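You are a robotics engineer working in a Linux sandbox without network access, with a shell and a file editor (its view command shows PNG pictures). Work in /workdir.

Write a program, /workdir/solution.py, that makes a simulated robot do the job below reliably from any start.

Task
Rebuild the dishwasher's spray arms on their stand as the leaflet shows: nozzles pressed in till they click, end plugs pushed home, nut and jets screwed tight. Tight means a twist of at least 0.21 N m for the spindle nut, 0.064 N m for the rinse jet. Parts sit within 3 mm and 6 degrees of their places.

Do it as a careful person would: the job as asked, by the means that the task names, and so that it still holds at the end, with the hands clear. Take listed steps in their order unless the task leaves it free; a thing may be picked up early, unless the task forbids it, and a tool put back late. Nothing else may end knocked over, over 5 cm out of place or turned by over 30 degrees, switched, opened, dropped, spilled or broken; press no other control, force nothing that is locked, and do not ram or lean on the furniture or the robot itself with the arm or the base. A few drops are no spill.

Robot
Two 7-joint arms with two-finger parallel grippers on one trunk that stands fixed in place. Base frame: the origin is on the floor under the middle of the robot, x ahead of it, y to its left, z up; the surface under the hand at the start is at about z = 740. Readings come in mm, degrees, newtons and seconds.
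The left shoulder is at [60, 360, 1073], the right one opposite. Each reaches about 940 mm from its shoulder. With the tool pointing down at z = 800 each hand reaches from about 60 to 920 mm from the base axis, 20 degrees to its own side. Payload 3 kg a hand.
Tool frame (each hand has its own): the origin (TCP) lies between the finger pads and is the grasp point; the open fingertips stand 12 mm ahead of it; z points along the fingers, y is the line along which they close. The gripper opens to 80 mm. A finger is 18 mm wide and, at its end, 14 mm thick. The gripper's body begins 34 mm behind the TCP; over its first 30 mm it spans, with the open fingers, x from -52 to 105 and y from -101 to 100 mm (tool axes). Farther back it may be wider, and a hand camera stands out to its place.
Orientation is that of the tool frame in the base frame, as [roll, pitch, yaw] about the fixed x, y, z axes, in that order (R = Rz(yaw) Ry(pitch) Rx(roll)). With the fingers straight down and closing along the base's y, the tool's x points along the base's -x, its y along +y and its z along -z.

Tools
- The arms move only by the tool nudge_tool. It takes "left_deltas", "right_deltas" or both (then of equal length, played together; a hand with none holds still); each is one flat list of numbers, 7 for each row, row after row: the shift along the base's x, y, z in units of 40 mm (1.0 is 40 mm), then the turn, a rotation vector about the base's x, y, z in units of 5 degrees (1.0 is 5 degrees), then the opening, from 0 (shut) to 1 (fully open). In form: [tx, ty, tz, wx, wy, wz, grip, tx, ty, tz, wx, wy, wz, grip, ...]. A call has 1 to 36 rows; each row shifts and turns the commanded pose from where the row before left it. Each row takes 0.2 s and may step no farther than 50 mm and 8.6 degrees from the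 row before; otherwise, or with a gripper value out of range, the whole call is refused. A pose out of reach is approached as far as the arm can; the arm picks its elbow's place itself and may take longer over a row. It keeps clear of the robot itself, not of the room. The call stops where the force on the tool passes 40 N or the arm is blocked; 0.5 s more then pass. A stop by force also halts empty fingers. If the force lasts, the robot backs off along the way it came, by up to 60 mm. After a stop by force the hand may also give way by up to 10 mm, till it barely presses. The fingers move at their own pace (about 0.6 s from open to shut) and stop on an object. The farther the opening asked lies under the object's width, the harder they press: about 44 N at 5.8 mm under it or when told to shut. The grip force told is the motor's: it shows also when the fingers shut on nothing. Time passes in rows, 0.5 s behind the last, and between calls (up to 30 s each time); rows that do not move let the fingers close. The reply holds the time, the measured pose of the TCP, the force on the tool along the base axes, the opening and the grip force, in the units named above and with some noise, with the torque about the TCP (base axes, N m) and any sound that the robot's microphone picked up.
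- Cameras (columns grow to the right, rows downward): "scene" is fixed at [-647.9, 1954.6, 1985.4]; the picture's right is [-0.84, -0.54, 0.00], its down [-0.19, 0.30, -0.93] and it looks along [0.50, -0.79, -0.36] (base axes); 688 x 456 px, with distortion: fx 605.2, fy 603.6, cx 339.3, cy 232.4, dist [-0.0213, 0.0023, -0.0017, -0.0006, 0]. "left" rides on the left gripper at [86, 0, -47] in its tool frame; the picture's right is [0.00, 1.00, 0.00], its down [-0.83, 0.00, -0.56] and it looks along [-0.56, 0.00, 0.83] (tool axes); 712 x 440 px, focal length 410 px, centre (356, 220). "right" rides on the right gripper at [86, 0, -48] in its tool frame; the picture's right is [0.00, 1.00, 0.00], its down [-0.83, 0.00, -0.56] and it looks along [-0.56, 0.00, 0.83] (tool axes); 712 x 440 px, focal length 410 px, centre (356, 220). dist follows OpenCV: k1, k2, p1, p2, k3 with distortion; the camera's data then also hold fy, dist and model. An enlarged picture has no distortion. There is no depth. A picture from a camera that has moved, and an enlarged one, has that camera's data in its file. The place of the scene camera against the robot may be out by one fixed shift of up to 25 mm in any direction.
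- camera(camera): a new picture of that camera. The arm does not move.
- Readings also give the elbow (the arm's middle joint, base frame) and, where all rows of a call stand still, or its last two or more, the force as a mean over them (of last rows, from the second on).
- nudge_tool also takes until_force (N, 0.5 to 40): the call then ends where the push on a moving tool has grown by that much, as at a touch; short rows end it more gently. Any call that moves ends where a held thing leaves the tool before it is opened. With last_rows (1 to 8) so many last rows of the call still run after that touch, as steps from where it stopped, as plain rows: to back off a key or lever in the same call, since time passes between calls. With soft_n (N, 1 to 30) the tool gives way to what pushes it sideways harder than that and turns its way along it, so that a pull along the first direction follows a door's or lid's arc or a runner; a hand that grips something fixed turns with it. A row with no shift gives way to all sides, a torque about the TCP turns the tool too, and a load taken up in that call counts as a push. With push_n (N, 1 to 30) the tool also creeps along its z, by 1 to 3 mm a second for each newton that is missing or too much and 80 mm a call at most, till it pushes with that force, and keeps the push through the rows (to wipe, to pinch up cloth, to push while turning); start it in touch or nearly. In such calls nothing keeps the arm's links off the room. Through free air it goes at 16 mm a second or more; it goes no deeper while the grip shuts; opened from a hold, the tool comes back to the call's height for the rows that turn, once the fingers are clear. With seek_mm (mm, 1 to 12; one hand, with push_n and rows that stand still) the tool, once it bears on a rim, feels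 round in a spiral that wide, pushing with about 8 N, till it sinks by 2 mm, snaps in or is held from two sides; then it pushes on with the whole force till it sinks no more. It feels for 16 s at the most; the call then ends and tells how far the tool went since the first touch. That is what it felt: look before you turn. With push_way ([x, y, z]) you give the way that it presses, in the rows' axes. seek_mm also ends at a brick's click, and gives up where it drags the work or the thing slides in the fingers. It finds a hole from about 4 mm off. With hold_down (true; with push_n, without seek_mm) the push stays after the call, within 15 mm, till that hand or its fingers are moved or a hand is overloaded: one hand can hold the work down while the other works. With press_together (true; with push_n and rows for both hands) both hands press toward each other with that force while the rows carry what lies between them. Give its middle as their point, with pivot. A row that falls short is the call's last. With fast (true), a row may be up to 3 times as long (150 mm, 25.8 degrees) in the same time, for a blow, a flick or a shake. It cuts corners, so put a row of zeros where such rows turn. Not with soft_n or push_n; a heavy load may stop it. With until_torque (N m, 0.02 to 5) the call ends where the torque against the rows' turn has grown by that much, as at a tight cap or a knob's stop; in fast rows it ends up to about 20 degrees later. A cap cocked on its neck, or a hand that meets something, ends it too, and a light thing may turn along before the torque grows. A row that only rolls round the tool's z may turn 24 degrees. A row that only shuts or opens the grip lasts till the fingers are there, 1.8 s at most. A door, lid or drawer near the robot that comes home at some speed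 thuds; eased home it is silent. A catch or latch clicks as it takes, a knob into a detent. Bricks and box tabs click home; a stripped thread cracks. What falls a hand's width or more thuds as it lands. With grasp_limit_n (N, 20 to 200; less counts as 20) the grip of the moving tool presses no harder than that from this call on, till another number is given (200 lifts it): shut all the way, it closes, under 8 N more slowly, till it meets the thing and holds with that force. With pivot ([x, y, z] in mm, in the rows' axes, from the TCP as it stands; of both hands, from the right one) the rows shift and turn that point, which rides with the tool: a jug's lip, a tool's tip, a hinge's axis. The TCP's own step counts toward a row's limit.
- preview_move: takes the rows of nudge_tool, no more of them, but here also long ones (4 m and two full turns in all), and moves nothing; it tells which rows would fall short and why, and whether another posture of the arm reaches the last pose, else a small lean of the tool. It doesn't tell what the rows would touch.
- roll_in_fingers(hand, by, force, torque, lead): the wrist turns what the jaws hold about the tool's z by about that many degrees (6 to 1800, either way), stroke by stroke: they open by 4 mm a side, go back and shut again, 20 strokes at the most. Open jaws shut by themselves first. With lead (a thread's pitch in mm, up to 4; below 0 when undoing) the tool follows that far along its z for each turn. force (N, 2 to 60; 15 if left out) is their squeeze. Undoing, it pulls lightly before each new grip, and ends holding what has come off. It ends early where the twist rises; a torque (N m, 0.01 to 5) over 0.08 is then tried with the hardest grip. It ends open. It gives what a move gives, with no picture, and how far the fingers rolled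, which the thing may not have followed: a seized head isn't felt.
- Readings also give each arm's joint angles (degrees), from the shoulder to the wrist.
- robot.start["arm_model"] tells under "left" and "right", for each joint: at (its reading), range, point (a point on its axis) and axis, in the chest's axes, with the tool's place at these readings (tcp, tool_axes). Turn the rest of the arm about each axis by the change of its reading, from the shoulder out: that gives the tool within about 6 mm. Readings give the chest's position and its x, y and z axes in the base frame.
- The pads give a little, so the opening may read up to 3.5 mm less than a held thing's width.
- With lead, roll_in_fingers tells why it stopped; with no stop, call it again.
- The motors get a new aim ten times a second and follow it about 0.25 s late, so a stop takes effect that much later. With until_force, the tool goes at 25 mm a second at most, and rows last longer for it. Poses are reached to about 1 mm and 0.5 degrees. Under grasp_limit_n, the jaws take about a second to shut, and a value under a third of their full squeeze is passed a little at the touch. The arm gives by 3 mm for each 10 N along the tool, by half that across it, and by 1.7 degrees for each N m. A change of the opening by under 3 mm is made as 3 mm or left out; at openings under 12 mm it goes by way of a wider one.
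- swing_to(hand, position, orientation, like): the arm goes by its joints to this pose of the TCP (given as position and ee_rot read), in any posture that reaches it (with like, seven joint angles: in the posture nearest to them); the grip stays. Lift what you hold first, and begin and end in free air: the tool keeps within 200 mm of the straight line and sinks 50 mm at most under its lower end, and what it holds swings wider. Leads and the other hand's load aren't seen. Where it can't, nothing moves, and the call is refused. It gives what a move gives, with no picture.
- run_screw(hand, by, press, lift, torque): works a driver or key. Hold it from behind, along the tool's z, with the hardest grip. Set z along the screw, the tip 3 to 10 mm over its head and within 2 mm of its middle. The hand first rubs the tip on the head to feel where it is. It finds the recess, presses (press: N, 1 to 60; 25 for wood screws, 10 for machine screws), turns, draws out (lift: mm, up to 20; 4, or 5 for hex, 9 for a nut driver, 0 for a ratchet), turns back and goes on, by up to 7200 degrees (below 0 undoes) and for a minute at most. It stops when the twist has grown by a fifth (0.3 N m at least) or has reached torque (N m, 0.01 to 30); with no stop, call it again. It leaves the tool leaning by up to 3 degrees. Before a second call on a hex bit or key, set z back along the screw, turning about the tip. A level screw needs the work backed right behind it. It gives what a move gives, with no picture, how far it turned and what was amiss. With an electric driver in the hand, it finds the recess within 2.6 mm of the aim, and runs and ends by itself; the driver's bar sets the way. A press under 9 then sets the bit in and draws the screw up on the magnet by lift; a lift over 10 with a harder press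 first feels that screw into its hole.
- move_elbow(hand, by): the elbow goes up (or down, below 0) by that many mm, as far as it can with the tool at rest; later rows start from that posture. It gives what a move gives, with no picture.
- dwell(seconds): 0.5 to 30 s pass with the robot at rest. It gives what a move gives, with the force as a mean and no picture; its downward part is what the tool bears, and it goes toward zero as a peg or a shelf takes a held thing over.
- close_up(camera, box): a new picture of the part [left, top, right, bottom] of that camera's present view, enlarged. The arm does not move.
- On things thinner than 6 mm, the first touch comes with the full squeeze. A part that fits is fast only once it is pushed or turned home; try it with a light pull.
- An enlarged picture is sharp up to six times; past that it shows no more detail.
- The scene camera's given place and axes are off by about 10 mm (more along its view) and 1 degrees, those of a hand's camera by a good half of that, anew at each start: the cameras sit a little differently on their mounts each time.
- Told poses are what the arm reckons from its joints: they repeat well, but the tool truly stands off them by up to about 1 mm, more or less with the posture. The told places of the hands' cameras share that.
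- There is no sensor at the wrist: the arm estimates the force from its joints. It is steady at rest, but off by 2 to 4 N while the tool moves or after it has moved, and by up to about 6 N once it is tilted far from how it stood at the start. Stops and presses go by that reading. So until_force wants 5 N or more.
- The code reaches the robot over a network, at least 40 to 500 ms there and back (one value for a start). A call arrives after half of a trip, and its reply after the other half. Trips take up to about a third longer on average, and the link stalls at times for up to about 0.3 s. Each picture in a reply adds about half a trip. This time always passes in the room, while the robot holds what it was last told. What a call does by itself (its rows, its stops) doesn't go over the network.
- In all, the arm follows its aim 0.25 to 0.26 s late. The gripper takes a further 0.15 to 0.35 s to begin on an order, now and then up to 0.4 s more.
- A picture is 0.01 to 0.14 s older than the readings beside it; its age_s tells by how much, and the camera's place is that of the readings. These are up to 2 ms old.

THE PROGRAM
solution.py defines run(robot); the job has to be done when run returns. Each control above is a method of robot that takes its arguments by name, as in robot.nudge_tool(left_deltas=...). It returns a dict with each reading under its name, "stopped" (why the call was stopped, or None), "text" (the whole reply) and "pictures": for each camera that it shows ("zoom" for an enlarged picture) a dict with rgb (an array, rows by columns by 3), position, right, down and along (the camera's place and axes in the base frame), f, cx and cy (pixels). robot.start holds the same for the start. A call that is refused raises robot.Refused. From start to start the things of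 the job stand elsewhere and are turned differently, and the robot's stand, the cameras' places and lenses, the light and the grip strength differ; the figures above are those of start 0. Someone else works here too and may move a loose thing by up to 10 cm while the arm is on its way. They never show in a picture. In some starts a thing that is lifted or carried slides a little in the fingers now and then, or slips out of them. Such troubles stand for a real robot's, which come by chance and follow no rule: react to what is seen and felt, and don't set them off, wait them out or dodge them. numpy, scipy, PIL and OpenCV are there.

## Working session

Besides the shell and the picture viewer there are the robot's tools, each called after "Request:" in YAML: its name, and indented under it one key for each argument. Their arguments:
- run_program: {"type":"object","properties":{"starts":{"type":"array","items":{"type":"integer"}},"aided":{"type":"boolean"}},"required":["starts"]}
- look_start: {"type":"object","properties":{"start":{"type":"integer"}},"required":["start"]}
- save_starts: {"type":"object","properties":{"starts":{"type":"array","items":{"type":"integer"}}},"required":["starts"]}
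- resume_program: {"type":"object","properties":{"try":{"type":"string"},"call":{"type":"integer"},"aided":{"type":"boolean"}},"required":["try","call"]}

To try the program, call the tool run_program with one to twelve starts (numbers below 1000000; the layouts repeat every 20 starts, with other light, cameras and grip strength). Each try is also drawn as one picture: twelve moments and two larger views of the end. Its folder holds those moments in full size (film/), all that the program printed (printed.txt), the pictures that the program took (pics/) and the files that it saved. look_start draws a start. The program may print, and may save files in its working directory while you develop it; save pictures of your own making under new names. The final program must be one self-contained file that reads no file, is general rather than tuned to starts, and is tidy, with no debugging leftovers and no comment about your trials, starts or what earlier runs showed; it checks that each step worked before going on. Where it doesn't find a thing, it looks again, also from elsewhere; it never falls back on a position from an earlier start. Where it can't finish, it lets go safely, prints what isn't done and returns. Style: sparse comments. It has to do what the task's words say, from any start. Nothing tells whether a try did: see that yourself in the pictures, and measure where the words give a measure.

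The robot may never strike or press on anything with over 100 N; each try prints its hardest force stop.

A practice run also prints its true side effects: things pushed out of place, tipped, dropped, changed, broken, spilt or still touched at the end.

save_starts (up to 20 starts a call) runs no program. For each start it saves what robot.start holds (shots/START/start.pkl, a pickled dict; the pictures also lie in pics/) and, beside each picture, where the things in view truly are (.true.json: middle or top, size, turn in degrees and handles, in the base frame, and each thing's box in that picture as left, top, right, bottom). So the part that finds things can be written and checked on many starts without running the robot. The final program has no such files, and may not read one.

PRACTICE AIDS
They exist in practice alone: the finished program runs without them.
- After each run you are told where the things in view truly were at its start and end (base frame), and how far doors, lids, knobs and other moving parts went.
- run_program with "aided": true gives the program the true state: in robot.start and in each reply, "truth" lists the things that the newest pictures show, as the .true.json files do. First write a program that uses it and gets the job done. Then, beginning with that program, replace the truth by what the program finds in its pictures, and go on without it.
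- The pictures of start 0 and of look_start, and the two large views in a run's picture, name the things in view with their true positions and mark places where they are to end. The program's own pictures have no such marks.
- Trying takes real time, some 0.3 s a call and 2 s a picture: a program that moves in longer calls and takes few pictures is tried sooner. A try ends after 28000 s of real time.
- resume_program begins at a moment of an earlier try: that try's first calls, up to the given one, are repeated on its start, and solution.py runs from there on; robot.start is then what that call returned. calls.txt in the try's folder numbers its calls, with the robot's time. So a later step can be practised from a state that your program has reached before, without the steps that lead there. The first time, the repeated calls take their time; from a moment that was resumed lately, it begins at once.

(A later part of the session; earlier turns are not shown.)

View /workdir/runs/047_start111/film.png

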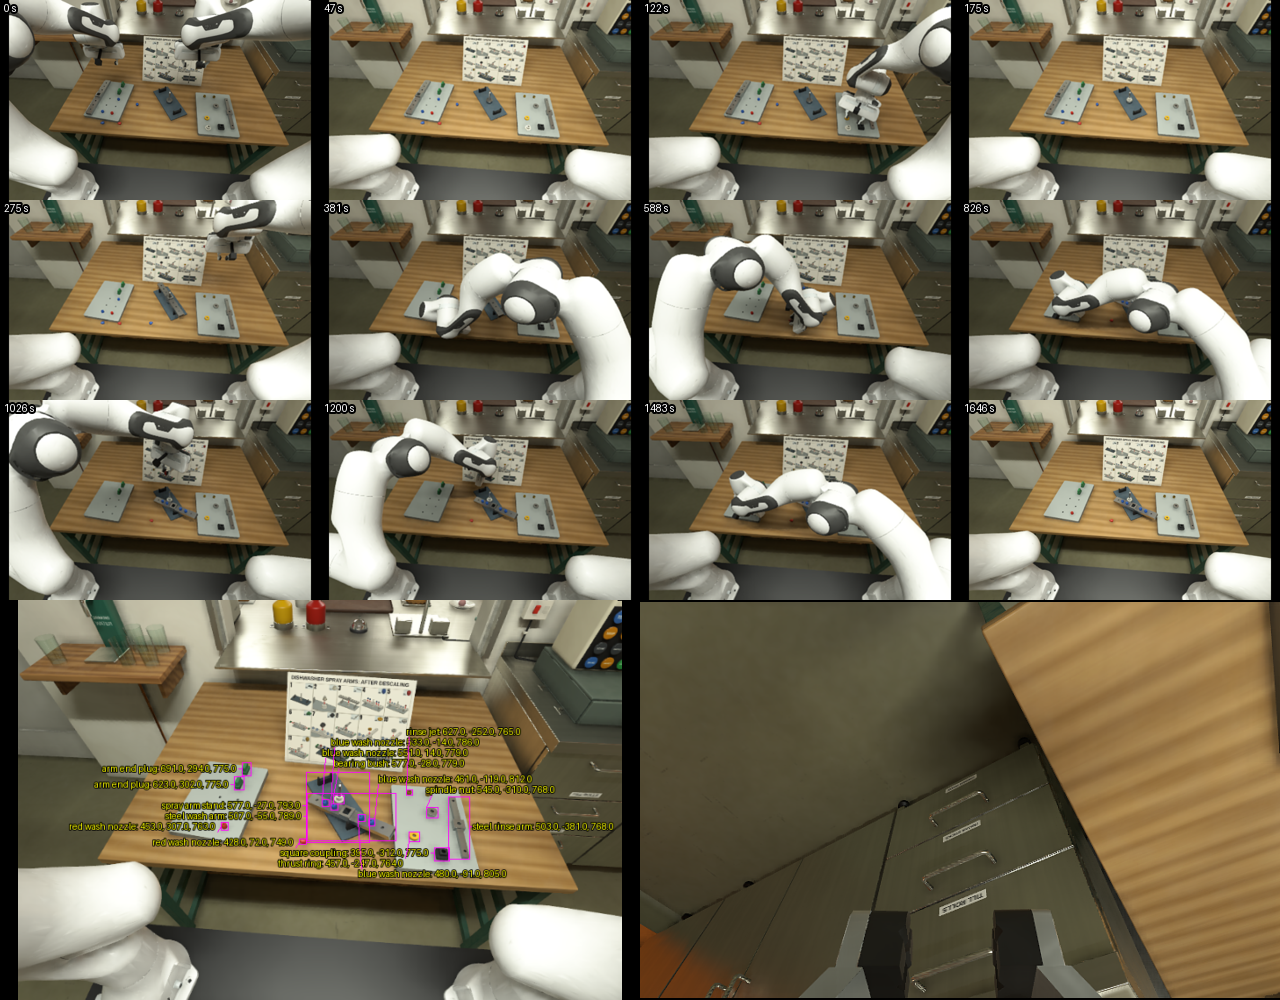

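```bash
cd /workdir && ls runs/047_start111 && ls runs/047_start111/pics | wc -l && cat runs/047_start111/printed.txt | head -20 && head -5 runs/047_start111/calls.txt | cut -c1-250 && cat src/h_job.py
```

```text
calls.txt
film
film.png
pics
printed.txt
solution.py
500
Trying again: the red nozzle missed its hole.
Trying again: the red nozzle did not go on.
Trying again: the red nozzle did not go on.
Trying again: the red nozzle did not go on.
Trying again: the red nozzle did not go on.
Trying again: the red nozzle did not go on.
Trying again: the red nozzle did not go on.
Trying again: the red nozzle did not go on.
Trying again: the red nozzle did not go on.
Trying again: the red nozzle did not go on.
Trying again: the red nozzle did not go on.
Trying again: the red nozzle did not go on.
Stopped: the red nozzle did not go on.
Not done: red nozzle, red nozzle, end plug, end plug, square coupling, rinse arm, thrust ring, spindle nut, rinse jet, rinse jet
1 1.3 s nudge_tool
2 2.8 s nudge_tool
3 6.8 s nudge_tool
4 9.9 s nudge_tool
5 10.2 s camera
# ---------------------------------------------------------------- taking and laying down

class Handler(Crew):
    def hover(self, tool, height):
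        """A pose over a tool pose from which the camera sees its place well."""
        yaw, pitch = yaw_and_pitch(tool.R)
        camera = tool.R @ MOUNT.p
        height = max(height, 0.55 * norm(camera[:2]) - camera[2])
        return tool.shifted(EZ * height + rz(yaw) @ EX * 30 * max(0, np.sin(np.radians(pitch))))

    def vantage(self, arm, start, sights, bodies=()):
        """The nearest pose to start from which the camera sees the given share of each set of points, if need be tilted up."""
        terrain, inward, (yaw, pitch) = self.site.terrain(), unit(arm.pivots[0] - start.p), yaw_and_pitch(start.R)
        shifts = sorted(grid((120, 120, 20), 20, rz(yaw)) + 20 * EZ, key=lambda s: norm(s) - 0.2 * s @ inward)
        for more, shift in itertools.product((0, 15, 30) if pitch < 0 else (0,), shifts):
            pose = Pose(start.p + shift, start.R @ ry(more))
            if all(arm.would_see(pose, points, bodies) >= share for points, share in sights):
                if terrain.headroom(pose(arm.outline()), 15) > 10 and arm.solve([pose])[1][0] > 4:
                    return pose
        return start.shifted(20 * EZ)

    def feasible(self, plan, thing):
        arm, pick, place = plan.arm, plan.start @ plan.grasp, plan.goal @ plan.grasp
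        there = self.route(arm, arm.aim, self.hover(pick, 45)) + [pick]
        on = self.route(arm, pick, self.hover(place, 60), (thing, plan.grasp.inv())) + [place]
        back = (arm.pivots[0] - place.p) * (1, 1, 0)
        clear = place.p + 130 * EZ + unit(back) * np.clip(norm(back) - 600, 0, 200)
        on += arm.glide(self.hover(place, 60), Pose(clear, stance(yaw_and_pitch(place.R)[0])))
        places = [place.shifted(s.p - plan.goal.p) for s in plan.seat.stations()] if plan.seat else [place]
        for path, tools, pose in ((there, [pick], plan.start), (there + on, places, plan.goal)):
            step = 1 + len(path) // 30
            if arm.solve(tools)[1].min() < 1.5 or not arm.can([p for k, p in enumerate(path) if k % step == 0 or p in (pick, place)]):
                self.planner.shun(arm, pose(thing.shape.middle), tools[0].R, 10.0)
                return False
        return True

    def plan(self, thing, seats):
        for _ in range(12):
            plan = self.planner.plan(thing, seats)
            log('plan', thing.name, plan.arm.side, round(plan.cost, 1), 'final' if plan.seat else 'RELAY', thing.pose.p, np.round(yaw_and_pitch((plan.start @ plan.grasp).R)), plan.goal.p, np.round(yaw_and_pitch((plan.goal @ plan.grasp).R)), plan.grasp.p, plan.width, plan.gap)
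            self.call_out(plan.arm)
            if plan.arm.contorted:
                log('CONTORTED', plan.arm.joints)
                self.rise(plan.arm)
            if self.feasible(plan, thing):
                return plan
        raise Trouble(f'the {thing.name} is out of reach')

    def find_under(self, arm, thing, wide):
        """Measures a thing from just above it. Gives whether it is where it was; if not, it is searched for."""
        if thing.host:
            bearer, there = self.stand, self.sight_mounted(thing, wide)
        else:
            self.sight_near(wide, thing.middle, but=thing)
            bearer, there = thing, self.sight(thing, [wide], 8)
            if there and thing.shape.radius < 50:
                self.sight(thing, [arm.look(around(thing.middle, thing.shape.radius))], 7)
        if not there:
            bearer.snags += bearer is thing
            bearer.lose()
            self.search(bearer, [wide])
        return there

    def look_across(self, thing):
        """A lying plug rests on its head or is tipped onto its tongue, which shows from the side."""
        arm = self.nearest_arm(thing.middle)
        arm.opening = 80.0
        return self.find_under(arm, thing, self.gaze(arm, thing.middle, arm.sideways(thing.pose), -15, 170))

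    def approach(self, thing, seats):
        """Brings a hand over the thing, and looks till the plan suits what is there."""
        plan = self.plan(thing, seats)
        for _ in range(5):
            arm, before, over = plan.arm, thing.pose, self.hover(plan.start @ plan.grasp, 45)
            arm.opening = min(plan.width + 30, 80)
            if thing.shape.radius < 50 and not thing.host:
                over = self.vantage(arm, over, [(thing.pose(thing.kind.core), 0.8)], self.site.bodies(but=thing))
            self.travel(arm, over)
            if self.find_under(arm, thing, arm.look()) and angle(before.R[2], thing.pose.R[2]) < 5 and norm(before.gap(thing.pose)) < 20:
                plan.start = thing.pose @ before.inv() @ plan.start
                tool, terrain = plan.start @ plan.grasp, self.site.terrain()
                for plan.gap in (plan.gap, GAP, TIGHT):
                    if self.planner.crowding(terrain, tool.p[None], tool.R[None], np.array([plan.width]), [plan.gap])[0] < np.inf:
                        return plan
            plan = self.plan(thing, seats)
        raise Trouble(f'found no free grasp on the {thing.name}')

    def grip(self, thing, plan):
        arm, tool = plan.arm, plan.start @ plan.grasp
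        arm.opening = plan.width + 2 * plan.gap
        self.travel(arm, tool.shifted(EZ * 24), margin=3)
        arm.close_in(tool.shifted(EZ * 24), 0.6)
        blocked = arm.press(tool.p - arm.pose.p, 9, 4)
        if not blocked:
            arm.move(tool, within=0.5)
            arm.set_jaws(0)
        log('grip', thing.name, arm.width, plan.width, tool.gap(arm.pose))
        if blocked or not -3.8 - 9 * (not plan.seat) < arm.width - plan.width < 1.4:
            self.planner.shun(arm, plan.start(thing.shape.middle), tool.R, 1.0)
            raise Trouble(f'the fingers did not close on the {thing.name}')
        held, planned = arm.pose.inv() @ plan.start, plan.grasp.inv()
        arm.load, thing.held = (thing, Pose((held.p[0], planned.p[1], held.p[2]), planned.R)), True
        arm.came_from = tool

    def check_load(self, arm):
        """Measures where the part sits in the fingers: it may have slid down, and a long one may have tipped."""
        (thing, held), shape = arm.load, arm.load[0].shape
        arm.check_hold()
        view = arm.look(around((arm.pose @ held)(shape.middle), shape.radius + 3))
        view.blockers.pop()
        bodies, tool, long = self.site.bodies(), view.tool, shape.radius > 50
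        # The distance from the camera is hard to see, so a part is only shifted across the line of sight.
        sight, across = unit((tool @ held)(shape.middle) - view.camera.p), tool.R[:, 1]
        axes = np.column_stack([np.cross(across, sight), across, sight])

        def measure(guess, doubt):
            pose, merit = fit([view], shape, guess, (0.4, 0.4, 0.3 * long, 0, long, 0), 1.5, bodies, axes)
            log('   hyp', held.gap(tool.inv() @ pose), round(merit, 2))
            return merit - doubt, merit, pose

        def slid(tilt):
            guess = tool @ Pose(EZ * PAD, ry(tilt)) @ held.shifted(-EZ * PAD)
            return home_in([view], shape, guess.shifted(-7.5 * EZ), (6 * long, 0, 10.5), 1.5, 0, bodies, rz(yaw_and_pitch(tool.R)[0]))

        found = [measure(tool @ held, 0)]
        if found[0][0] < 0.6:
            found += [measure(slid(tilt), 0.12) for tilt in (range(-10, 11, 2) if long else [0])]
        _, merit, seen = max(found, key=lambda f: f[0])
        log('load', view.n, thing.name, held.gap(view.tool.inv() @ seen), round(merit, 2), arm.width)
        DRAW.append((view.n, thing.name, seen.p, seen.R))
        if merit > SURE + 0.1 * (seen is not found[0][2]):
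            arm.load = thing, tool.inv() @ seen

    def let_go(self, arm, pose):
        thing = arm.load[0]
        arm.set_jaws(arm.width + 7)
        thing.held, arm.load = False, None
        thing.place(pose)
        arm.back_off(EZ * 25)

    def lay(self, arm, tool, lands):
        self.travel(arm, self.hover(tool, 30))
        arm.move(tool.shifted(EZ * 10))
        arm.press(EZ * -18, 5, 1.2)
        log('laid', tool.gap(arm.pose), arm.force)
        arm.move(arm.pose.shifted(EZ * 0.5))
        self.let_go(arm, lands)

    def rise(self, arm):
        if arm.pose.p[2] < 980:
            arm.back_off(EZ * (980 - arm.pose.p[2]))
        if arm.contorted and arm.pose.p[2] > 950:
            arm.unwind()

    def recover(self, arm):
        """After trouble: brings the hand up, and lays a held part back where it came from."""
        if arm.parked and not arm.load:
            return
        arm.ease()
        if arm.load and arm.load[0].host:
            self.let_go(arm, arm.pose @ arm.load[1])
        elif arm.load and arm.width < 6:
            thing, arm.load = arm.load[0], None
            thing.place(arm.pose)
            thing.lose()
        elif not arm.load and arm.opening == 0:
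            arm.set_jaws(arm.width + 8)
        self.rise(arm)
        if arm.load:
            self.lay(arm, arm.came_from, arm.load[0].pose)
            self.rise(arm)


# ---------------------------------------------------------------- the job

class Job(Handler):
    def __init__(self, robot):
        super().__init__(robot)
        stand = self.stand
        self.wash, rinse = (next(t for t in self.site.things if t.shape is s) for s in (WASH_ARM, RINSE_ARM))
        wash, self.slides = self.wash, []
        self.steps = [[Seat('bush', stand, (0, 0, 30), 77)], [Seat('wash', stand, (0, 0, 34), 73)],
                      *[[Seat(colour, wash, (x, 0, 18), 7) for x in xs] for colour, xs in WASH_HOLES.items()],
                      [Seat('plug', wash, (k * 159, 0, 9), 16, ry(-90 * k)) for k in (-1, 1)],
                      [Seat('coupling', wash, (0, 0, 18), 55)], [Seat('rinse', wash, (0, 0, 38), 35, rz(90))],
                      [Seat('ring', stand, (0, 0, 88), 19)], [Seat('nut', stand, (0, 0, 96), 11)],
                      [Seat('jet', rinse, (x, 0, 12), 6) for x in RINSE_HOLES]]

    def find_stand(self, views=()):
        self.stand.lose()
        self.search(self.stand, views)
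        for seat in (seats[0] for seats in self.steps if seats[0].kind.shape in (WASH_ARM, RINSE_ARM) and seats[0].done):
            seat.part.place(Pose(seat.pose.p, rz(seat.part.pose.yaw)))

    def arrive(self, arm, tool):
        """Comes down to a pose by the stand once that is seen from above. Gives whether it was still there."""
        self.travel(arm, aloft(tool, arm.outline()))
        view = arm.look()
        if self.sight(self.stand, [view], 5) is False:
            self.find_stand([view])
            return False
        self.travel(arm, tool)
        return True

    def aim_at(self, arm, seat):
        """Measures the seat from where the hand is. Gives whether it is there."""
        wide = arm.look()
        on_stand = self.sight(self.stand, [wide], 5)
        if seat.host is not self.stand:
            on_stand = self.sight(seat.host, [wide], 5) or (seat.on_spindle and on_stand)
        if not on_stand:
            return False
        close, bearer = arm.look(around(seat.mouth, 14)), self.stand if seat.on_spindle else seat.host
        # In a flat view a slight error in height is a large one along the bench, so the height is measured too.
        bodies, mouth = self.site.bodies(but=bearer), bearer.pose.inv()(seat.mouth)
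        pose = fit([wide], bearer.shape, bearer.pose, (3, 3, 1.5, 0.3, 0.3, 1), 2, bodies)[0]
        pose = fit([wide, close], bearer.shape, pose, (2, 2, 1, 0.2, 0.2, 1), 1.2, bodies)[0]
        pose, merit = fit([close], bearer.shape, pose, (1, 1, 0, 0, 0, 0), 0.8, bodies)
        log('mouth', close.n, bearer.name, pose(mouth) - seat.mouth, round(merit, 2))
        DRAW.append((close.n, bearer.name, pose.p, pose.R))
        if merit > 0.35:
            bearer.place(bearer.pose.shifted((pose(mouth) - seat.mouth) * (1, 1, 0)))
        return merit > 0.35

    def entered(self, arm, seat):
        """Whether a held nozzle is seen to stand in its hole."""
        view, bodies = arm.look(around(seat.pose.p + 8 * EZ, 16)), self.site.bodies()
        view.blockers.pop()
        pose = home_in([view], NOZZLE, seat.pose.shifted(4 * EZ), (1, 1, 3.5), 0.5, 0, bodies)
        pose, merit = fit([view], NOZZLE, pose, (0.5, 0.5, 0.5, 1.5, 1.5, 0), 1.5, bodies)
        log('entered', view.n, seat.pose.gap(pose), round(merit, 2))
        DRAW.append((view.n, 'blue nozzle', pose.p, pose.R))
        return merit > SURE and seat.short(pose) < 5.5

    def drive(self, arm, seat):
        """Moves the held part home from just before its hole or shaft. Gives whether it got there."""
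        shape, way = seat.kind.shape, seat.way

        def short():
            return seat.short(arm.pose @ arm.load[1])

        def advance(to, force, step):
            # The arm gives more along the tool than across it, so a firm push with a slanting tool has to lean.
            share = arm.pose.R[:, 2] @ way
            lean = 0.3 * share * (arm.pose.R[:, 2] - share * way) * (force > 10)
            touched = arm.press((way + lean) * (short() - to), force, step)
            log('advance', to, force, touched, round(short(), 1), arm.force, arm.clicked)
            arm.check_hold()
            return touched

        # The fingertips may meet the host before the part is home.
        spare = self.site.terrain().headroom(arm.pose.shifted(way * short())(finger_points(arm.width)), 0)
        arm.clicked = False
        for attempt in range(4):
            if shape is NOZZLE:
                advance(1, 8, 1.2)
                if short() < 8.5:
                    advance(-9, 24, 1.5)
                if arm.clicked or short() < 4.5 and (arm.load[0].host or self.entered(arm, seat)):
                    return True
                if short() < 4.5:
                    arm.back_off(EZ * 15)
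                    raise Trouble(f'the {seat.kind.name} missed its hole')
            elif shape is PLUG:
                if advance(1, 6, 1.2) and 5 < short() < 14:
                    advance(1, 10, 1.0)
                touched = short() < 5 and advance(-10, 11, 1.0)
< truncated lines 295-357 >
...Lets go of a part in its seat and checks it. A threaded one is screwed tight first if the grasp allows it."""
        thing, held = arm.load
        grasp, fast = held.inv(), arm.clicked or thing.shape not in (NOZZLE, *THREADS)
        if thing.shape in THREADS and norm(grasp.p[:2]) < 2 and grasp.R[2, 2] < -0.995:
            fast = self.screw(arm, seat)
        else:
            arm.ease()
            self.let_go(arm, arm.pose @ held)
        seat.done = thing.shape is not PLUG and self.confirm(arm, seat) < HOME and fast
        truth(thing.name.split()[-1], 'stand', 'wash arm')

    def screw(self, arm, seat):
        """Gives whether the part got tight at its seat."""
        thing, held = arm.load
        pitch, torque, least = THREADS[thing.shape]
        thing.place(arm.pose @ held)
        thing.held, arm.load = False, None
        short, twist = seat.short(thing.pose), 0.0
        for _ in range(7):
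            twist = arm.twist(min(1800, 360 * (max(short, 0) / pitch + 0.8)), torque, pitch)
            before, short = short, self.inspect(arm, seat)
            log('rolled', twist, before, short); truth(thing.name.split()[-1], 'stand', 'rinse arm', 'wash arm')
            if short is None or twist >= least or short > max(HOME, before - 0.7):
                break
            if before < 1 and short < 1:
                torque = least
        if twist and short and short > HOME:
            arm.twist(-400, 2 * torque, -pitch)
            arm.set_jaws(arm.width + 7)
        arm.back_off(EZ * 25)
        return twist >= least

    def inspect(self, arm, seat):
        """Measures a part at its seat from where the hand is. Gives how far it is short of home, or None if it isn't seen."""
        thing, shape = seat.part, seat.part.shape
        view, felt = arm.look(), seat.short(thing.pose)
        self.sight(seat.host, [view], 5)
        bodies, way = self.site.bodies(but=thing), seat.way
        home = Pose(seat.pose.p, swing(thing.pose.R[:, 2], seat.pose.R[:, 2]) @ thing.pose.R)
        if shape.radius < 50:
            view = arm.look(around(home(shape.middle) - way * felt / 2, shape.radius + 6))
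        yaws, spin = range(0, 60, 6) if shape is JET else [0], 3 * (thing.kind.order < 24)

        def guess(start, heights):
            offsets = np.outer(heights, -way if start is home else start.R[:, 2])
            score = slide([view], shape, start, offsets, yaws, 0.8, bodies)
            k, j = np.unravel_index(score.argmax(), score.shape)
            return score.max(), Pose(start.p + offsets[j], rz(yaws[k]) @ start.R)

        def measure(start, shift, tilt, doubt):
            pose, merit = fit([view], shape, start, (shift, shift, 0.6, tilt, tilt, spin), 1.5, bodies)
            merit *= min(1.0, 0.7 + tint([view], thing.kind, pose, bodies))
            log('   hyp', home.gap(pose), round(merit, 2))
            return merit - doubt, merit, pose

        # Where the part felt home, another place has to look clearly better.
        doubt = 0.08 * (felt < HOME and shape not in THREADS)
        if shape is PLUG:
            found = [measure(seat.drooping(short), 0.8, 1, doubt * short / 10) for short in np.arange(0, 11, 1.5)]
        else:
            found = [measure(guess(home, np.arange(-1.5, 1.6, 0.5))[1], 0.6, 1, 0),
                     measure(guess(home, np.arange(2, min(seat.lead, max(felt, 0) + 6) + 2, 0.5))[1], 0.6, 1, doubt)]
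        if thing.kind.stem and max(f[1] for f in found) < 0.62:
            starts = [home.turned(turn(rz(a) @ EX * lean), home.p - EZ) for lean in (7, 14, 21) for a in range(0, 360, 30)]
            starts = sorted((guess(s, np.arange(2, 7.1, 0.5)) for s in starts), key=lambda g: -g[0])[:4]
            found += [measure(start, 0.4, 3, doubt + 0.08) for _, start in starts]
        best = max(found, key=lambda f: f[0])
        (_, merit, pose), leaning = best, thing.kind.stem and found.index(best) > 1
        log('inspect', view.n, thing.name, home.gap(pose), round(seat.short(pose), 1), round(merit, 2))
        DRAW.append((view.n, thing.name, pose.p, pose.R))
        if merit < SURE + 0.06 * (shape is PLUG):
            return None
        short = seat.short(pose)
        thing.place(pose if leaning or shape is PLUG else Pose(home.p - way * short * (short > HOME), rz(home.gap(pose)[5]) @ home.R))
        return max(short, HOME) if leaning else short

    def confirm(self, arm, seat):
        """Like inspect, but from more sides if need be. A part that isn't there is given up as lost."""
        for yaw in (0, 70, -70, None):
            short = self.inspect(arm, seat)
            if short is not None:
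                return short
            if yaw is not None:
                self.look_at(arm, seat, yaw)
        thing, seat.part, seat.done = seat.part, None, False
        thing.lose()
        raise Trouble(f'the {thing.name} is not in its place')

    def look_at(self, arm, seat, yaw=0):
        arm.opening = 80.0
        view = self.gaze(arm, seat.pose.p, yaw, 5, 200)
        if not self.sight(self.stand, [view], 5):
            self.find_stand([view])
            self.gaze(arm, seat.pose.p, yaw, 5, 200)

    def poke(self, seat):
        """Presses a half-way nozzle home with the shut fingertips."""
        arm = self.nearest_arm(seat.pose.p)
        arm.opening, arm.clicked = 30.0, False
        if not self.arrive(arm, self.hover(self.planner.poke(arm, seat.pose.p + 21 * EZ), 40)):
            return
        self.confirm(arm, seat)
        if seat.lean > 4:
            return
        tool = self.planner.poke(arm, seat.pose.p + 21 * EZ)
        arm.opening = 0.0
        self.travel(arm, tool.shifted(EZ * 15))
        arm.move(tool, within=0.7)
        firm = False
        for force in (22, 31):
            if not arm.clicked:
                firm = arm.press(EZ * -22, force, 1.5)
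                log('poke', arm.pose.p - seat.pose.p, arm.force, arm.clicked)
        arm.back_off(EZ * 30)
        arm.set_jaws(40)
        short = self.confirm(arm, seat)
        seat.done = short < HOME and (arm.clicked or firm and short < 0.7)
        if not seat.done:
            raise Trouble(f'the {seat.part.name} did not click')

    def regrip(self, seat):
        """Takes hold of a part that is in its seat but not yet home, straightens it and brings it there."""
        self.make_room(seat.part, [seat])
        plan = self.approach(seat.part, [seat])
        arm = plan.arm
        self.grip(seat.part, plan)
        if seat.lean > 2:
            part = arm.pose @ arm.load[1]
            aligned = Pose(seat.pose.p - seat.way * seat.short(part), swing(part.R[:, 2], seat.pose.R[:, 2]) @ part.R)
            arm.fly(straight(arm.aim, aligned @ arm.load[1].inv(), 1, 3))
        if not self.drive(arm, seat):
            raise Trouble(f'the {seat.part.name} did not go home')
        self.leave(arm, seat)

    def bring_home(self, seat):
        """Finishes a part that is in its seat. One that only slides in is first measured from the side."""
        shape = seat.kind.shape
        if shape is NOZZLE and seat.lean <= 4:
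            return self.poke(seat)
        if shape not in (NOZZLE, *THREADS):
            arm = self.nearest_arm(seat.pose.p)
            self.look_at(arm, seat, arm.sideways(seat.pose))
            seat.done = self.confirm(arm, seat) < seat.slack
            seat.slack = min(seat.slack + 0.4, HOME)
        if not seat.done:
            self.regrip(seat)

    def centre_wash_arm(self):
        """The wash arm has play on its bush, and the coupling needs its socket right round the spindle."""
        wash, seat = self.wash, self.steps[1][0]
        for _ in range(4):
            arm = self.nearest_arm(wash.middle)
            arm.opening = 80.0
            view = self.gaze(arm, seat.mouth, 0, 30, 160)
            if not (self.sight(self.stand, [view], 5) and self.sight(wash, [view], 5)):
                self.find_stand([view])
                continue
            close = arm.look(around(seat.mouth - 25 * EZ, 20))
            for thing in (self.stand, wash):
                thing.place(fit([close], thing.shape, thing.pose, (1, 1, 0, 0, 0, 0), 1.2, self.site.bodies(but=thing))[0])
                DRAW.append((close.n, thing.name, thing.pose.p, thing.pose.R))
            shift, spin = (seat.pose.p - wash.pose.p) * (1, 1, 0), wrap(seat.pose.yaw - wash.pose.yaw, 180)
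            log('centre', shift, spin); truth('stand', 'wash arm')
            if norm(shift) < 0.8:
                return
            plan = self.approach(wash, [seat])
            arm, goal = plan.arm, Pose(wash.pose.p + shift, rz(spin) @ wash.pose.R) @ wash.pose.inv()
            self.grip(wash, plan)
            arm.move(goal @ plan.start @ plan.grasp, step=1, within=0.3)
            self.let_go(arm, goal @ wash.pose)

    def slide_stand(self, shift):
        """Drags the stand over the bench by its wash arm. The play and the arm's give take up the first 9 mm."""
        stand, seats = self.stand, self.steps[1]
        plan = self.approach(self.wash, seats)
        self.grip(self.wash, plan)
        arm, start, before = plan.arm, plan.arm.pose, stand.pose
        arm.press(shift + 9 * unit(shift), 30, 3)
        log('slid', shift, arm.pose.p - start.p, arm.force); truth('stand', 'wash arm')
        arm.back_off(-unit(shift) * 3)
        stand.place(before.shifted((arm.pose.p - start.p) * (1, 1, 0)))
        self.slides.append(stand.pose.p - before.p)
        self.let_go(arm, self.wash.pose)
        self.look_at(arm, seats[0])

    def make_room(self, thing, seats):
        """Where no hand has room to take a part or to bring it to a seat, slides the stand as little as will give it that."""
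        stand, here, planner = self.stand, self.stand.pose, self.planner
        if not self.wash.host or len(self.slides) > 3:
            return
        on_stand = STAND.heights(here, thing.middle[None, :2])[0] > TABLE
        hemmed_in = not (thing.host or on_stand or planner.takes(thing))
        if not hemmed_in and any(planner.room(thing, seat) for seat in seats):
            return
        stand.held = True
        others, stand.held = self.site.terrain(), False

        def room(shift):
            stand.place(here.shifted(shift))
            count = planner.room(thing, seats[0]) if others.headroom(stand.pose(STAND.cloud), 4) > -1 else 0
            if count and hemmed_in:
                count = min(count, planner.takes(thing))
            stand.place(here)
            return count

        for reach in (25, 40, 65, 95):
            shift = max((rz(way) @ EX * reach for way in range(0, 360, 30)), key=room)
            if room(shift):
                return self.slide_stand(shift)

    def reclaim(self, thing, seats):
        """A part that was lost over a seat may have dropped into it. Gives whether it has."""
        seat = min(seats, key=lambda seat: norm(seat.pose.p - thing.pose.p))
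        if norm((seat.pose.p - thing.pose.p)[:2]) > 25 + 20 * (thing.shape.radius > 50):
            return False
        arm, seat.part = self.nearest_arm(seat.pose.p), thing
        thing.attach(seat.host)
        try:
            for yaw in (0, 70):
                thing.place(seat.pose.shifted(-seat.way * min(seat.lead, 12) / 2))
                self.look_at(arm, seat, yaw)
                if self.inspect(arm, seat) is None:
                    raise Trouble('not there')
            return True
        except Trouble:
            seat.part = None
            thing.lose()
            return False

    def fit_one(self, seats):
        loose = [t for t in self.site.all(seats[0].kind) if not t.host]
        # A lost part may be in the way, and lying ones need the most room, so these go first; one that gave trouble waits.
        thing = min(loose, key=lambda t: (t.snags, -1 if t.lost else round(abs(t.pose.R[2, 2]))))
        thing.snags += 1
        if thing.lost and thing.pose and self.reclaim(thing, seats):
            return
        if thing.lost or thing.snags > 2:
            thing.lost = True
            self.search(thing)
        if len(thing.kind.rockings(thing.pose)) > 1 and not self.look_across(thing):
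            return
        self.make_room(thing, seats)
        if thing.shape is COUPLING:
            self.centre_wash_arm()
        plan = self.approach(thing, seats)
        self.grip(thing, plan)
        thing.snags = 0
        plan.arm.fly(straight(plan.arm.aim, plan.arm.aim.shifted(EZ * 12), 4), settle=0)
        if plan.seat:
            self.insert(thing, plan)
        else:
            self.lay(plan.arm, plan.goal @ plan.arm.load[1].inv(), plan.lands)
            thing.lost, thing.askew = thing.askew, False

    def do_step(self, seats):
        troubles, shaken = 0, False
        for _ in range(12 + 12 * len(seats)):
            try:
                for arm in self.arms * shaken:
                    self.recover(arm)
                shaken, begun = False, [seat for seat in seats if seat.part and not seat.done]
                if self.stand.lost:
                    self.find_stand()
                elif begun:
                    self.bring_home(begun[0])
                elif all(seat.done for seat in seats):
                    return
                else:
                    self.fit_one([seat for seat in seats if not seat.part])
                dump(self, 'step')
            except (Trouble, self.robot.Refused) as trouble:
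                log('TROUBLE', trouble)
                troubles, shaken = troubles + 1, True
                if troubles > 8 + 2 * len(seats):
                    raise
                print(f'Trying again: {trouble}.')
        raise Trouble(f'could not fit the {seats[0].kind.name}')

    def check_plugs(self):
        """The plugs are a sliding fit, and may have worked their way out a little during the later steps."""
        seats = next(seats for seats in self.steps if seats[0].kind.shape is PLUG)
        for seat in seats:
            seat.done, seat.slack = False, 1.1
        self.do_step(seats)

    def return_stand(self):
        """Slides the stand back if it had to be moved far."""
        moved = sum(self.slides, np.zeros(3))
        if norm(moved) > 44:
            self.slide_stand(32 * unit(moved) - moved)

    def work(self):
        self.survey()
        for seats in self.steps:
            self.do_step(seats)
        self.check_plugs()
        self.return_stand()

    def withdraw(self):
        for arm in self.arms:
            try:
                self.recover(arm)
                self.park(arm)
            except (Trouble, self.robot.Refused) as trouble:
                print(f'The {arm.side} hand could not be cleared: {trouble}')


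def run(robot):
    job = Job(robot)
    try:
        job.work()
    except Exception as trouble:
        print(f'Stopped: {trouble}.')
    job.withdraw()
    undone = [seat.kind.name for seats in job.steps for seat in seats if not seat.done]
    print('Not done: ' + ', '.join(undone) if undone else 'The spray arms are rebuilt.')
```

```bash
cd /workdir && sed -n 290,360p src/h_job.py; ls runs/047_start111/film; ls runs/047_start111/pics | head -8; cat dev/mv.py
```

```text
        arm, seat = plan.arm, plan.seat
        turned = seat.pose.inv() @ plan.goal

        def tool(before):
            return (seat.pose @ turned @ arm.load[1].inv()).shifted(-seat.way * before)

        for _ in range(3):
            sights = [(around(seat.mouth, 10), 1.0)]
            if thing.shape.radius > 50:
                sights.append((self.stand.pose(STAND.cloud[::5]), 0.2))
            elif seat.on_spindle:
                sights.append((self.stand.pose(EZ[None] * BOSS_TOP), 1.0))
            if not self.arrive(arm, self.vantage(arm, self.hover(tool(seat.lead + 6), 22), sights)):
                continue
            self.check_load(arm)
            if not self.aim_at(arm, seat):
                self.find_stand()
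                continue
            terrain = self.site.terrain()
            for pose in (tool(seat.short(station)) for station in seat.stations()):
                room = min(terrain.headroom(pose(finger_points(arm.width)), 0) + 2, terrain.headroom(pose(HAND), 1))
                if room < 0 or arm.solve([pose])[1][0] < 0:
                    self.planner.shun(arm, plan.goal(thing.shape.middle), pose.R, 10.0)
                    raise Trouble(f'the grasp on the {thing.name} leaves no room at its place')
            self.travel(arm, tool(seat.lead + 3).shifted(EZ * 12), margin=4)
            arm.move(tool(seat.lead + 3), step=6, within=0.35)
            log('over', tool(seat.lead + 3).gap(arm.pose), arm.force)
            if self.drive(arm, seat):
                thing.attach(seat.host)
                seat.part = thing
                return self.leave(arm, seat)
            log('failed', arm.look().n)
            arm.back_off(-seat.way * (seat.lead + 5 - seat.short(arm.pose @ arm.load[1])))
            # A plug may have tipped in the fingers, which doesn't show from behind, so it is taken anew.
            if thing.shape is PLUG:
                break
        self.planner.shun(arm, plan.goal(thing.shape.middle), tool(0).R, 3.0)
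        raise Trouble(f'the {thing.name} did not go on')

    def leave(self, arm, seat):
        """Lets go of a part in its seat and checks it. A threaded one is screwed tight first if the grasp allows it."""
        thing, held = arm.load
        grasp, fast = held.inv(), arm.clicked or thing.shape not in (NOZZLE, *THREADS)
        if thing.shape in THREADS and norm(grasp.p[:2]) < 2 and grasp.R[2, 2] < -0.995:
            fast = self.screw(arm, seat)
        else:
            arm.ease()
            self.let_go(arm, arm.pose @ held)
        seat.done = thing.shape is not PLUG and self.confirm(arm, seat) < HOME and fast
        truth(thing.name.split()[-1], 'stand', 'wash arm')

    def screw(self, arm, seat):
        """Gives whether the part got tight at its seat."""
        thing, held = arm.load
        pitch, torque, least = THREADS[thing.shape]
        thing.place(arm.pose @ held)
        thing.held, arm.load = False, None
        short, twist = seat.short(thing.pose), 0.0
        for _ in range(7):
            twist = arm.twist(min(1800, 360 * (max(short, 0) / pitch + 0.8)), torque, pitch)
            before, short = short, self.inspect(arm, seat)
            log('rolled', twist, before, short); truth(thing.name.split()[-1], 'stand', 'rinse arm', 'wash arm')
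            if short is None or twist >= least or short > max(HOME, before - 0.7):
                break
            if before < 1 and short < 1:
                torque = least
        if twist and short and short > HOME:
            arm.twist(-400, 2 * torque, -pitch)
            arm.set_jaws(arm.width + 7)
        arm.back_off(EZ * 25)
        return twist >= least
00_0s.png
01_47s.png
02_122s.png
03_175s.png
04_275s.png
05_381s.png
06_588s.png
07_826s.png
08_1026s.png
09_1200s.png
10_1483s.png
11_1646s.png
000_left.json
000_left.png
000_right.json
000_right.png
000_scene.json
000_scene.png
006_right.json
006_right.png
# mv.py cols scale run:n,n,... run:n-n
exec(open('/workdir/dev/lib.py').read())
K={k.name:k for k in KINDS.values()}; ims=[]
for a in sys.argv[3:]:
  run,spec=a.split(':'); run=run if 'start' in run else run.replace('_','_start'); al=nums(run); ns=[]
  for s in spec.split(','):
    lo,hi=(map(int,s.split('-')) if '-' in s else (int(s),)*2); ns+=[n for n in al if lo<=n<=hi]
  try: D=pickle.load(open(f'/workdir/runs/{run}/draw.pkl','rb'))
  except Exception: D=[]
  for n in ns:
    v=loadv(run,n); im=draw(v,[(K[d[1]].shape,Pose(d[2],d[3])) for d in D if d[0]==n and d[1] not in('board',) and not os.environ.get('RAW')])[::-1,::-1].copy()
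    cv2.putText(im,run[9:]+' '+str(n),(8,425),0,1.1,(255,255,0),2); ims.append(im)
mont(ims,int(sys.argv[1]),sc=float(sys.argv[2]),flip=False)
```

```bash
cd /workdir && python3 - <<'E'
import glob,json,os
for f in sorted(glob.glob('runs/047_start111/pics/*.json')):
    d=json.load(open(f)); n=int(os.path.basename(f).split('_')[0])
    if 330<n<560: print(os.path.basename(f)[:-5],[round(x) for x in d['position']],end=' | ')
E
awk '$2>800 && $2<1060' runs/047_start111/calls.txt | awk '{printf "%s:%s:%s ",$1,$2,substr($4,1,3)}'
```

```text
335_left [423, 72, 897] | 336_zoom [423, 72, 897] | 347_left [596, -85, 870] | 349_zoom [596, -85, 870] | 350_left [596, -85, 870] | 351_zoom [596, -85, 870] | 359_zoom [576, -85, 780] | 374_left [427, 87, 892] | 375_zoom [427, 87, 892] | 379_left [427, 103, 889] | 380_zoom [427, 103, 889] | 389_left [729, 114, 896] | 391_zoom [729, 114, 875] | 392_left [729, 114, 875] | 394_left [485, 42, 1092] | 396_left [729, 113, 896] | 398_zoom [729, 114, 874] | 399_left [729, 114, 874] | 402_left [485, 42, 1092] | 404_left [730, 114, 896] | 406_zoom [730, 113, 874] | 407_left [730, 113, 874] | 409_left [484, 42, 1091] | 424_right [380, 351, 867] | 425_zoom [380, 351, 867] | 435_right [596, 52, 931] | 437_zoom [596, 53, 889] | 438_right [596, 53, 889] | 440_right [480, -90, 1090] | 443_right [597, 52, 932] | 445_zoom [596, 53, 889] | 446_right [596, 53, 889] | 448_right [480, -90, 1090] | 450_right [596, 53, 932] | 452_zoom [596, 52, 890] | 453_right [596, 52, 890] | 455_right [481, -90, 1090] | 470_left [380, 288, 879] | 471_zoom [380, 288, 879] | 480_left [614, -6, 943] | 483_zoom [614, -6, 901] | 484_left [614, -6, 901] | 486_left [484, 42, 1090] | 488_left [614, -7, 942] | 490_zoom [613, -6, 900] | 491_left [613, -6, 900] | 493_left [485, 42,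 1091] | 495_left [613, -7, 942] | 497_zoom [613, -7, 900] | 498_left [613, -7, 900] | 500_left [485, 43, 1090] | 513_left [380, 287, 880] | 514_zoom [380, 287, 880] | 526_left [605, 31, 944] | 528_zoom [605, 30, 902] | 529_left [605, 30, 902] | 531_left [485, 43, 1091] | 533_left [605, 31, 944] | 535_zoom [605, 31, 902] | 536_left [605, 31, 902] | 538_left [485, 42, 1091] | 540_left [605, 30, 943] | 542_zoom [605, 31, 902] | 543_left [605, 31, 902] | 546_left [485, 42, 1092] | 558_left [382, 288, 880] | 559_zoom [382, 288, 880] | 402:800.8:nud 403:801.0:cam 404:803.0:nud 405:803.2:clo 406:803.7:cam 407:808.4:nud 408:808.6:cam 409:816.5:nud 410:821.4:nud 411:822.8:nud 412:826.2:nud 413:827.6:nud 414:829.0:nud 415:830.5:nud 416:835.9:nud 417:844.4:nud 418:846.4:swi 419:846.8:pre 420:847.1:pre 421:851.0:nud 422:851.3:cam 423:851.9:clo 424:853.8:nud 425:855.2:nud 426:857.4:nud 427:858.7:nud 428:860.1:nud 429:861.7:nud 430:863.0:nud 431:867.6:nud 432:867.8:cam 433:869.8:nud 434:870.0:clo 435:870.5:cam 436:874.3:nud 437:874.6:cam 438:879.6:nud 439:879.9:cam 440:881.8:nud 441:882.0:clo 442:882.5:cam 443:886.3:nud 444:886.6:cam 445:891.4:nud 446:891.7:cam 447:893.7:nud 448:893.9:clo 449:894.3:cam 450:898.3:nud 451:898.6:cam 452:901.4:nud 453:906.0:nud 454:907.5:nud 455:910.5:nud 456:911.8:nud 457:913.2:nud 458:914.8:nud 459:920.1:nud 460:922.5:pre 461:922.7:pre 462:924.8:nud 463:925.1:cam 464:925.7:clo 465:927.6:nud 466:929.0:nud 467:930.4:nud 468:932.3:nud 469:933.7:nud 470:935.1:nud 471:936.5:nud 472:937.8:nud 473:939.4:nud 474:940.9:nud 475:945.4:nud 476:945.6:cam 477:947.6:nud 478:947.9:clo 479:948.3:cam 480:951.4:nud 481:951.6:cam 482:955.5:nud 483:955.8:cam 484:957.7:nud 485:958.0:clo 486:958.4:cam 487:961.5:nud 488:961.7:cam 489:965.5:nud 490:965.8:cam 491:967.7:nud 492:968.0:clo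 493:968.4:cam 494:971.5:nud 495:971.7:cam 496:974.2:nud 497:978.9:nud 498:980.2:nud 499:982.9:nud 500:984.3:nud 501:985.8:nud 502:987.4:nud 503:992.8:nud 504:995.2:pre 505:995.5:pre 506:998.0:nud 507:998.3:cam 508:998.9:clo 509:1000.8:nud 510:1002.2:nud 511:1003.6:nud 512:1005.5:nud 513:1006.9:nud 514:1008.3:nud 515:1009.6:nud 516:1011.0:nud 517:1012.6:nud 518:1014.0:nud 519:1018.5:nud 520:1018.7:cam 521:1020.7:nud 522:1020.9:clo 523:1021.3:cam 524:1026.4:nud 525:1026.7:cam 526:1032.7:nud 527:1033.0:cam 528:1035.0:nud 529:1035.2:clo 530:1035.6:cam 531:1040.8:nud 532:1041.0:cam 533:1047.0:nud 534:1047.2:cam 535:1049.1:nud 536:1049.4:clo 537:1049.9:cam 538:1055.0:nud 539:1055.3:cam 540:1057.9:nud 
```

```bash
cd /workdir && python3 dev/mv.py 4 0.55 047_111:335-380,389,392,394
```

```text
Traceback (most recent call last):
  File "/workdir/dev/mv.py", line 13, in <module>
    mont(ims,int(sys.argv[1]),sc=float(sys.argv[2]),flip=False)
    ~~~~^^^^^^^^^^^^^^^^^^^^^^^^^^^^^^^^^^^^^^^^^^^^^^^^^^^^^^^
  File "<string>", line 15, in mont
ValueError: max() iterable argument is empty
```

View /tmp/m.png

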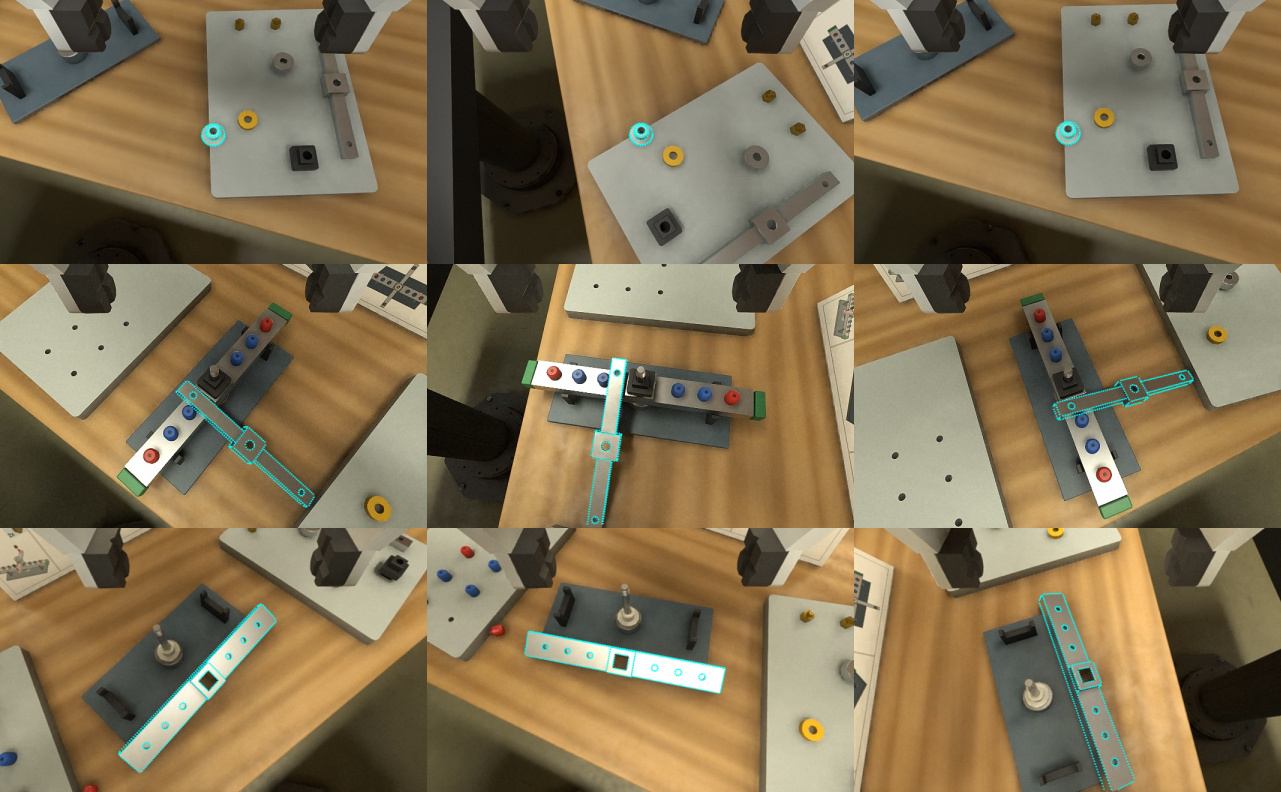

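```bash
cd /workdir && cat > dev/pv.py <<'E'
# pv.py run cols scale lo-hi,n,...   raw pictures of a final-build run
import sys,glob,os,cv2,numpy as np
run,cols,sc=sys.argv[1],int(sys.argv[2]),float(sys.argv[3]); ims=[]
fs=sorted(glob.glob(f'/workdir/runs/{run}/pics/*.png'),key=lambda f:int(os.path.basename(f).split('_')[0]))
for s in sys.argv[4].split(','):
    lo,hi=(map(int,s.split('-')) if '-' in s else (int(s),)*2)
    for f in fs:
        b=os.path.basename(f)[:-4]
        if lo<=int(b.split('_')[0])<=hi and not (os.environ.get('NOZOOM') and 'zoom' in b):
            im=cv2.resize(cv2.imread(f),(712,440))[::-1,::-1].copy(); cv2.putText(im,b,(8,425),0,1.2,(0,255,255),3); ims.append(cv2.resize(im,None,fx=sc,fy=sc,interpolation=cv2.INTER_AREA))
while len(ims)%cols: ims.append(ims[0]*0)
cv2.imwrite('/tmp/m.png',np.vstack([np.hstack(ims[i:i+cols]) for i in range(0,len(ims),cols)]))
E
python3 dev/pv.py 047_start111 4 0.5 335-380,389,392,394
```

```text
(no output)
```

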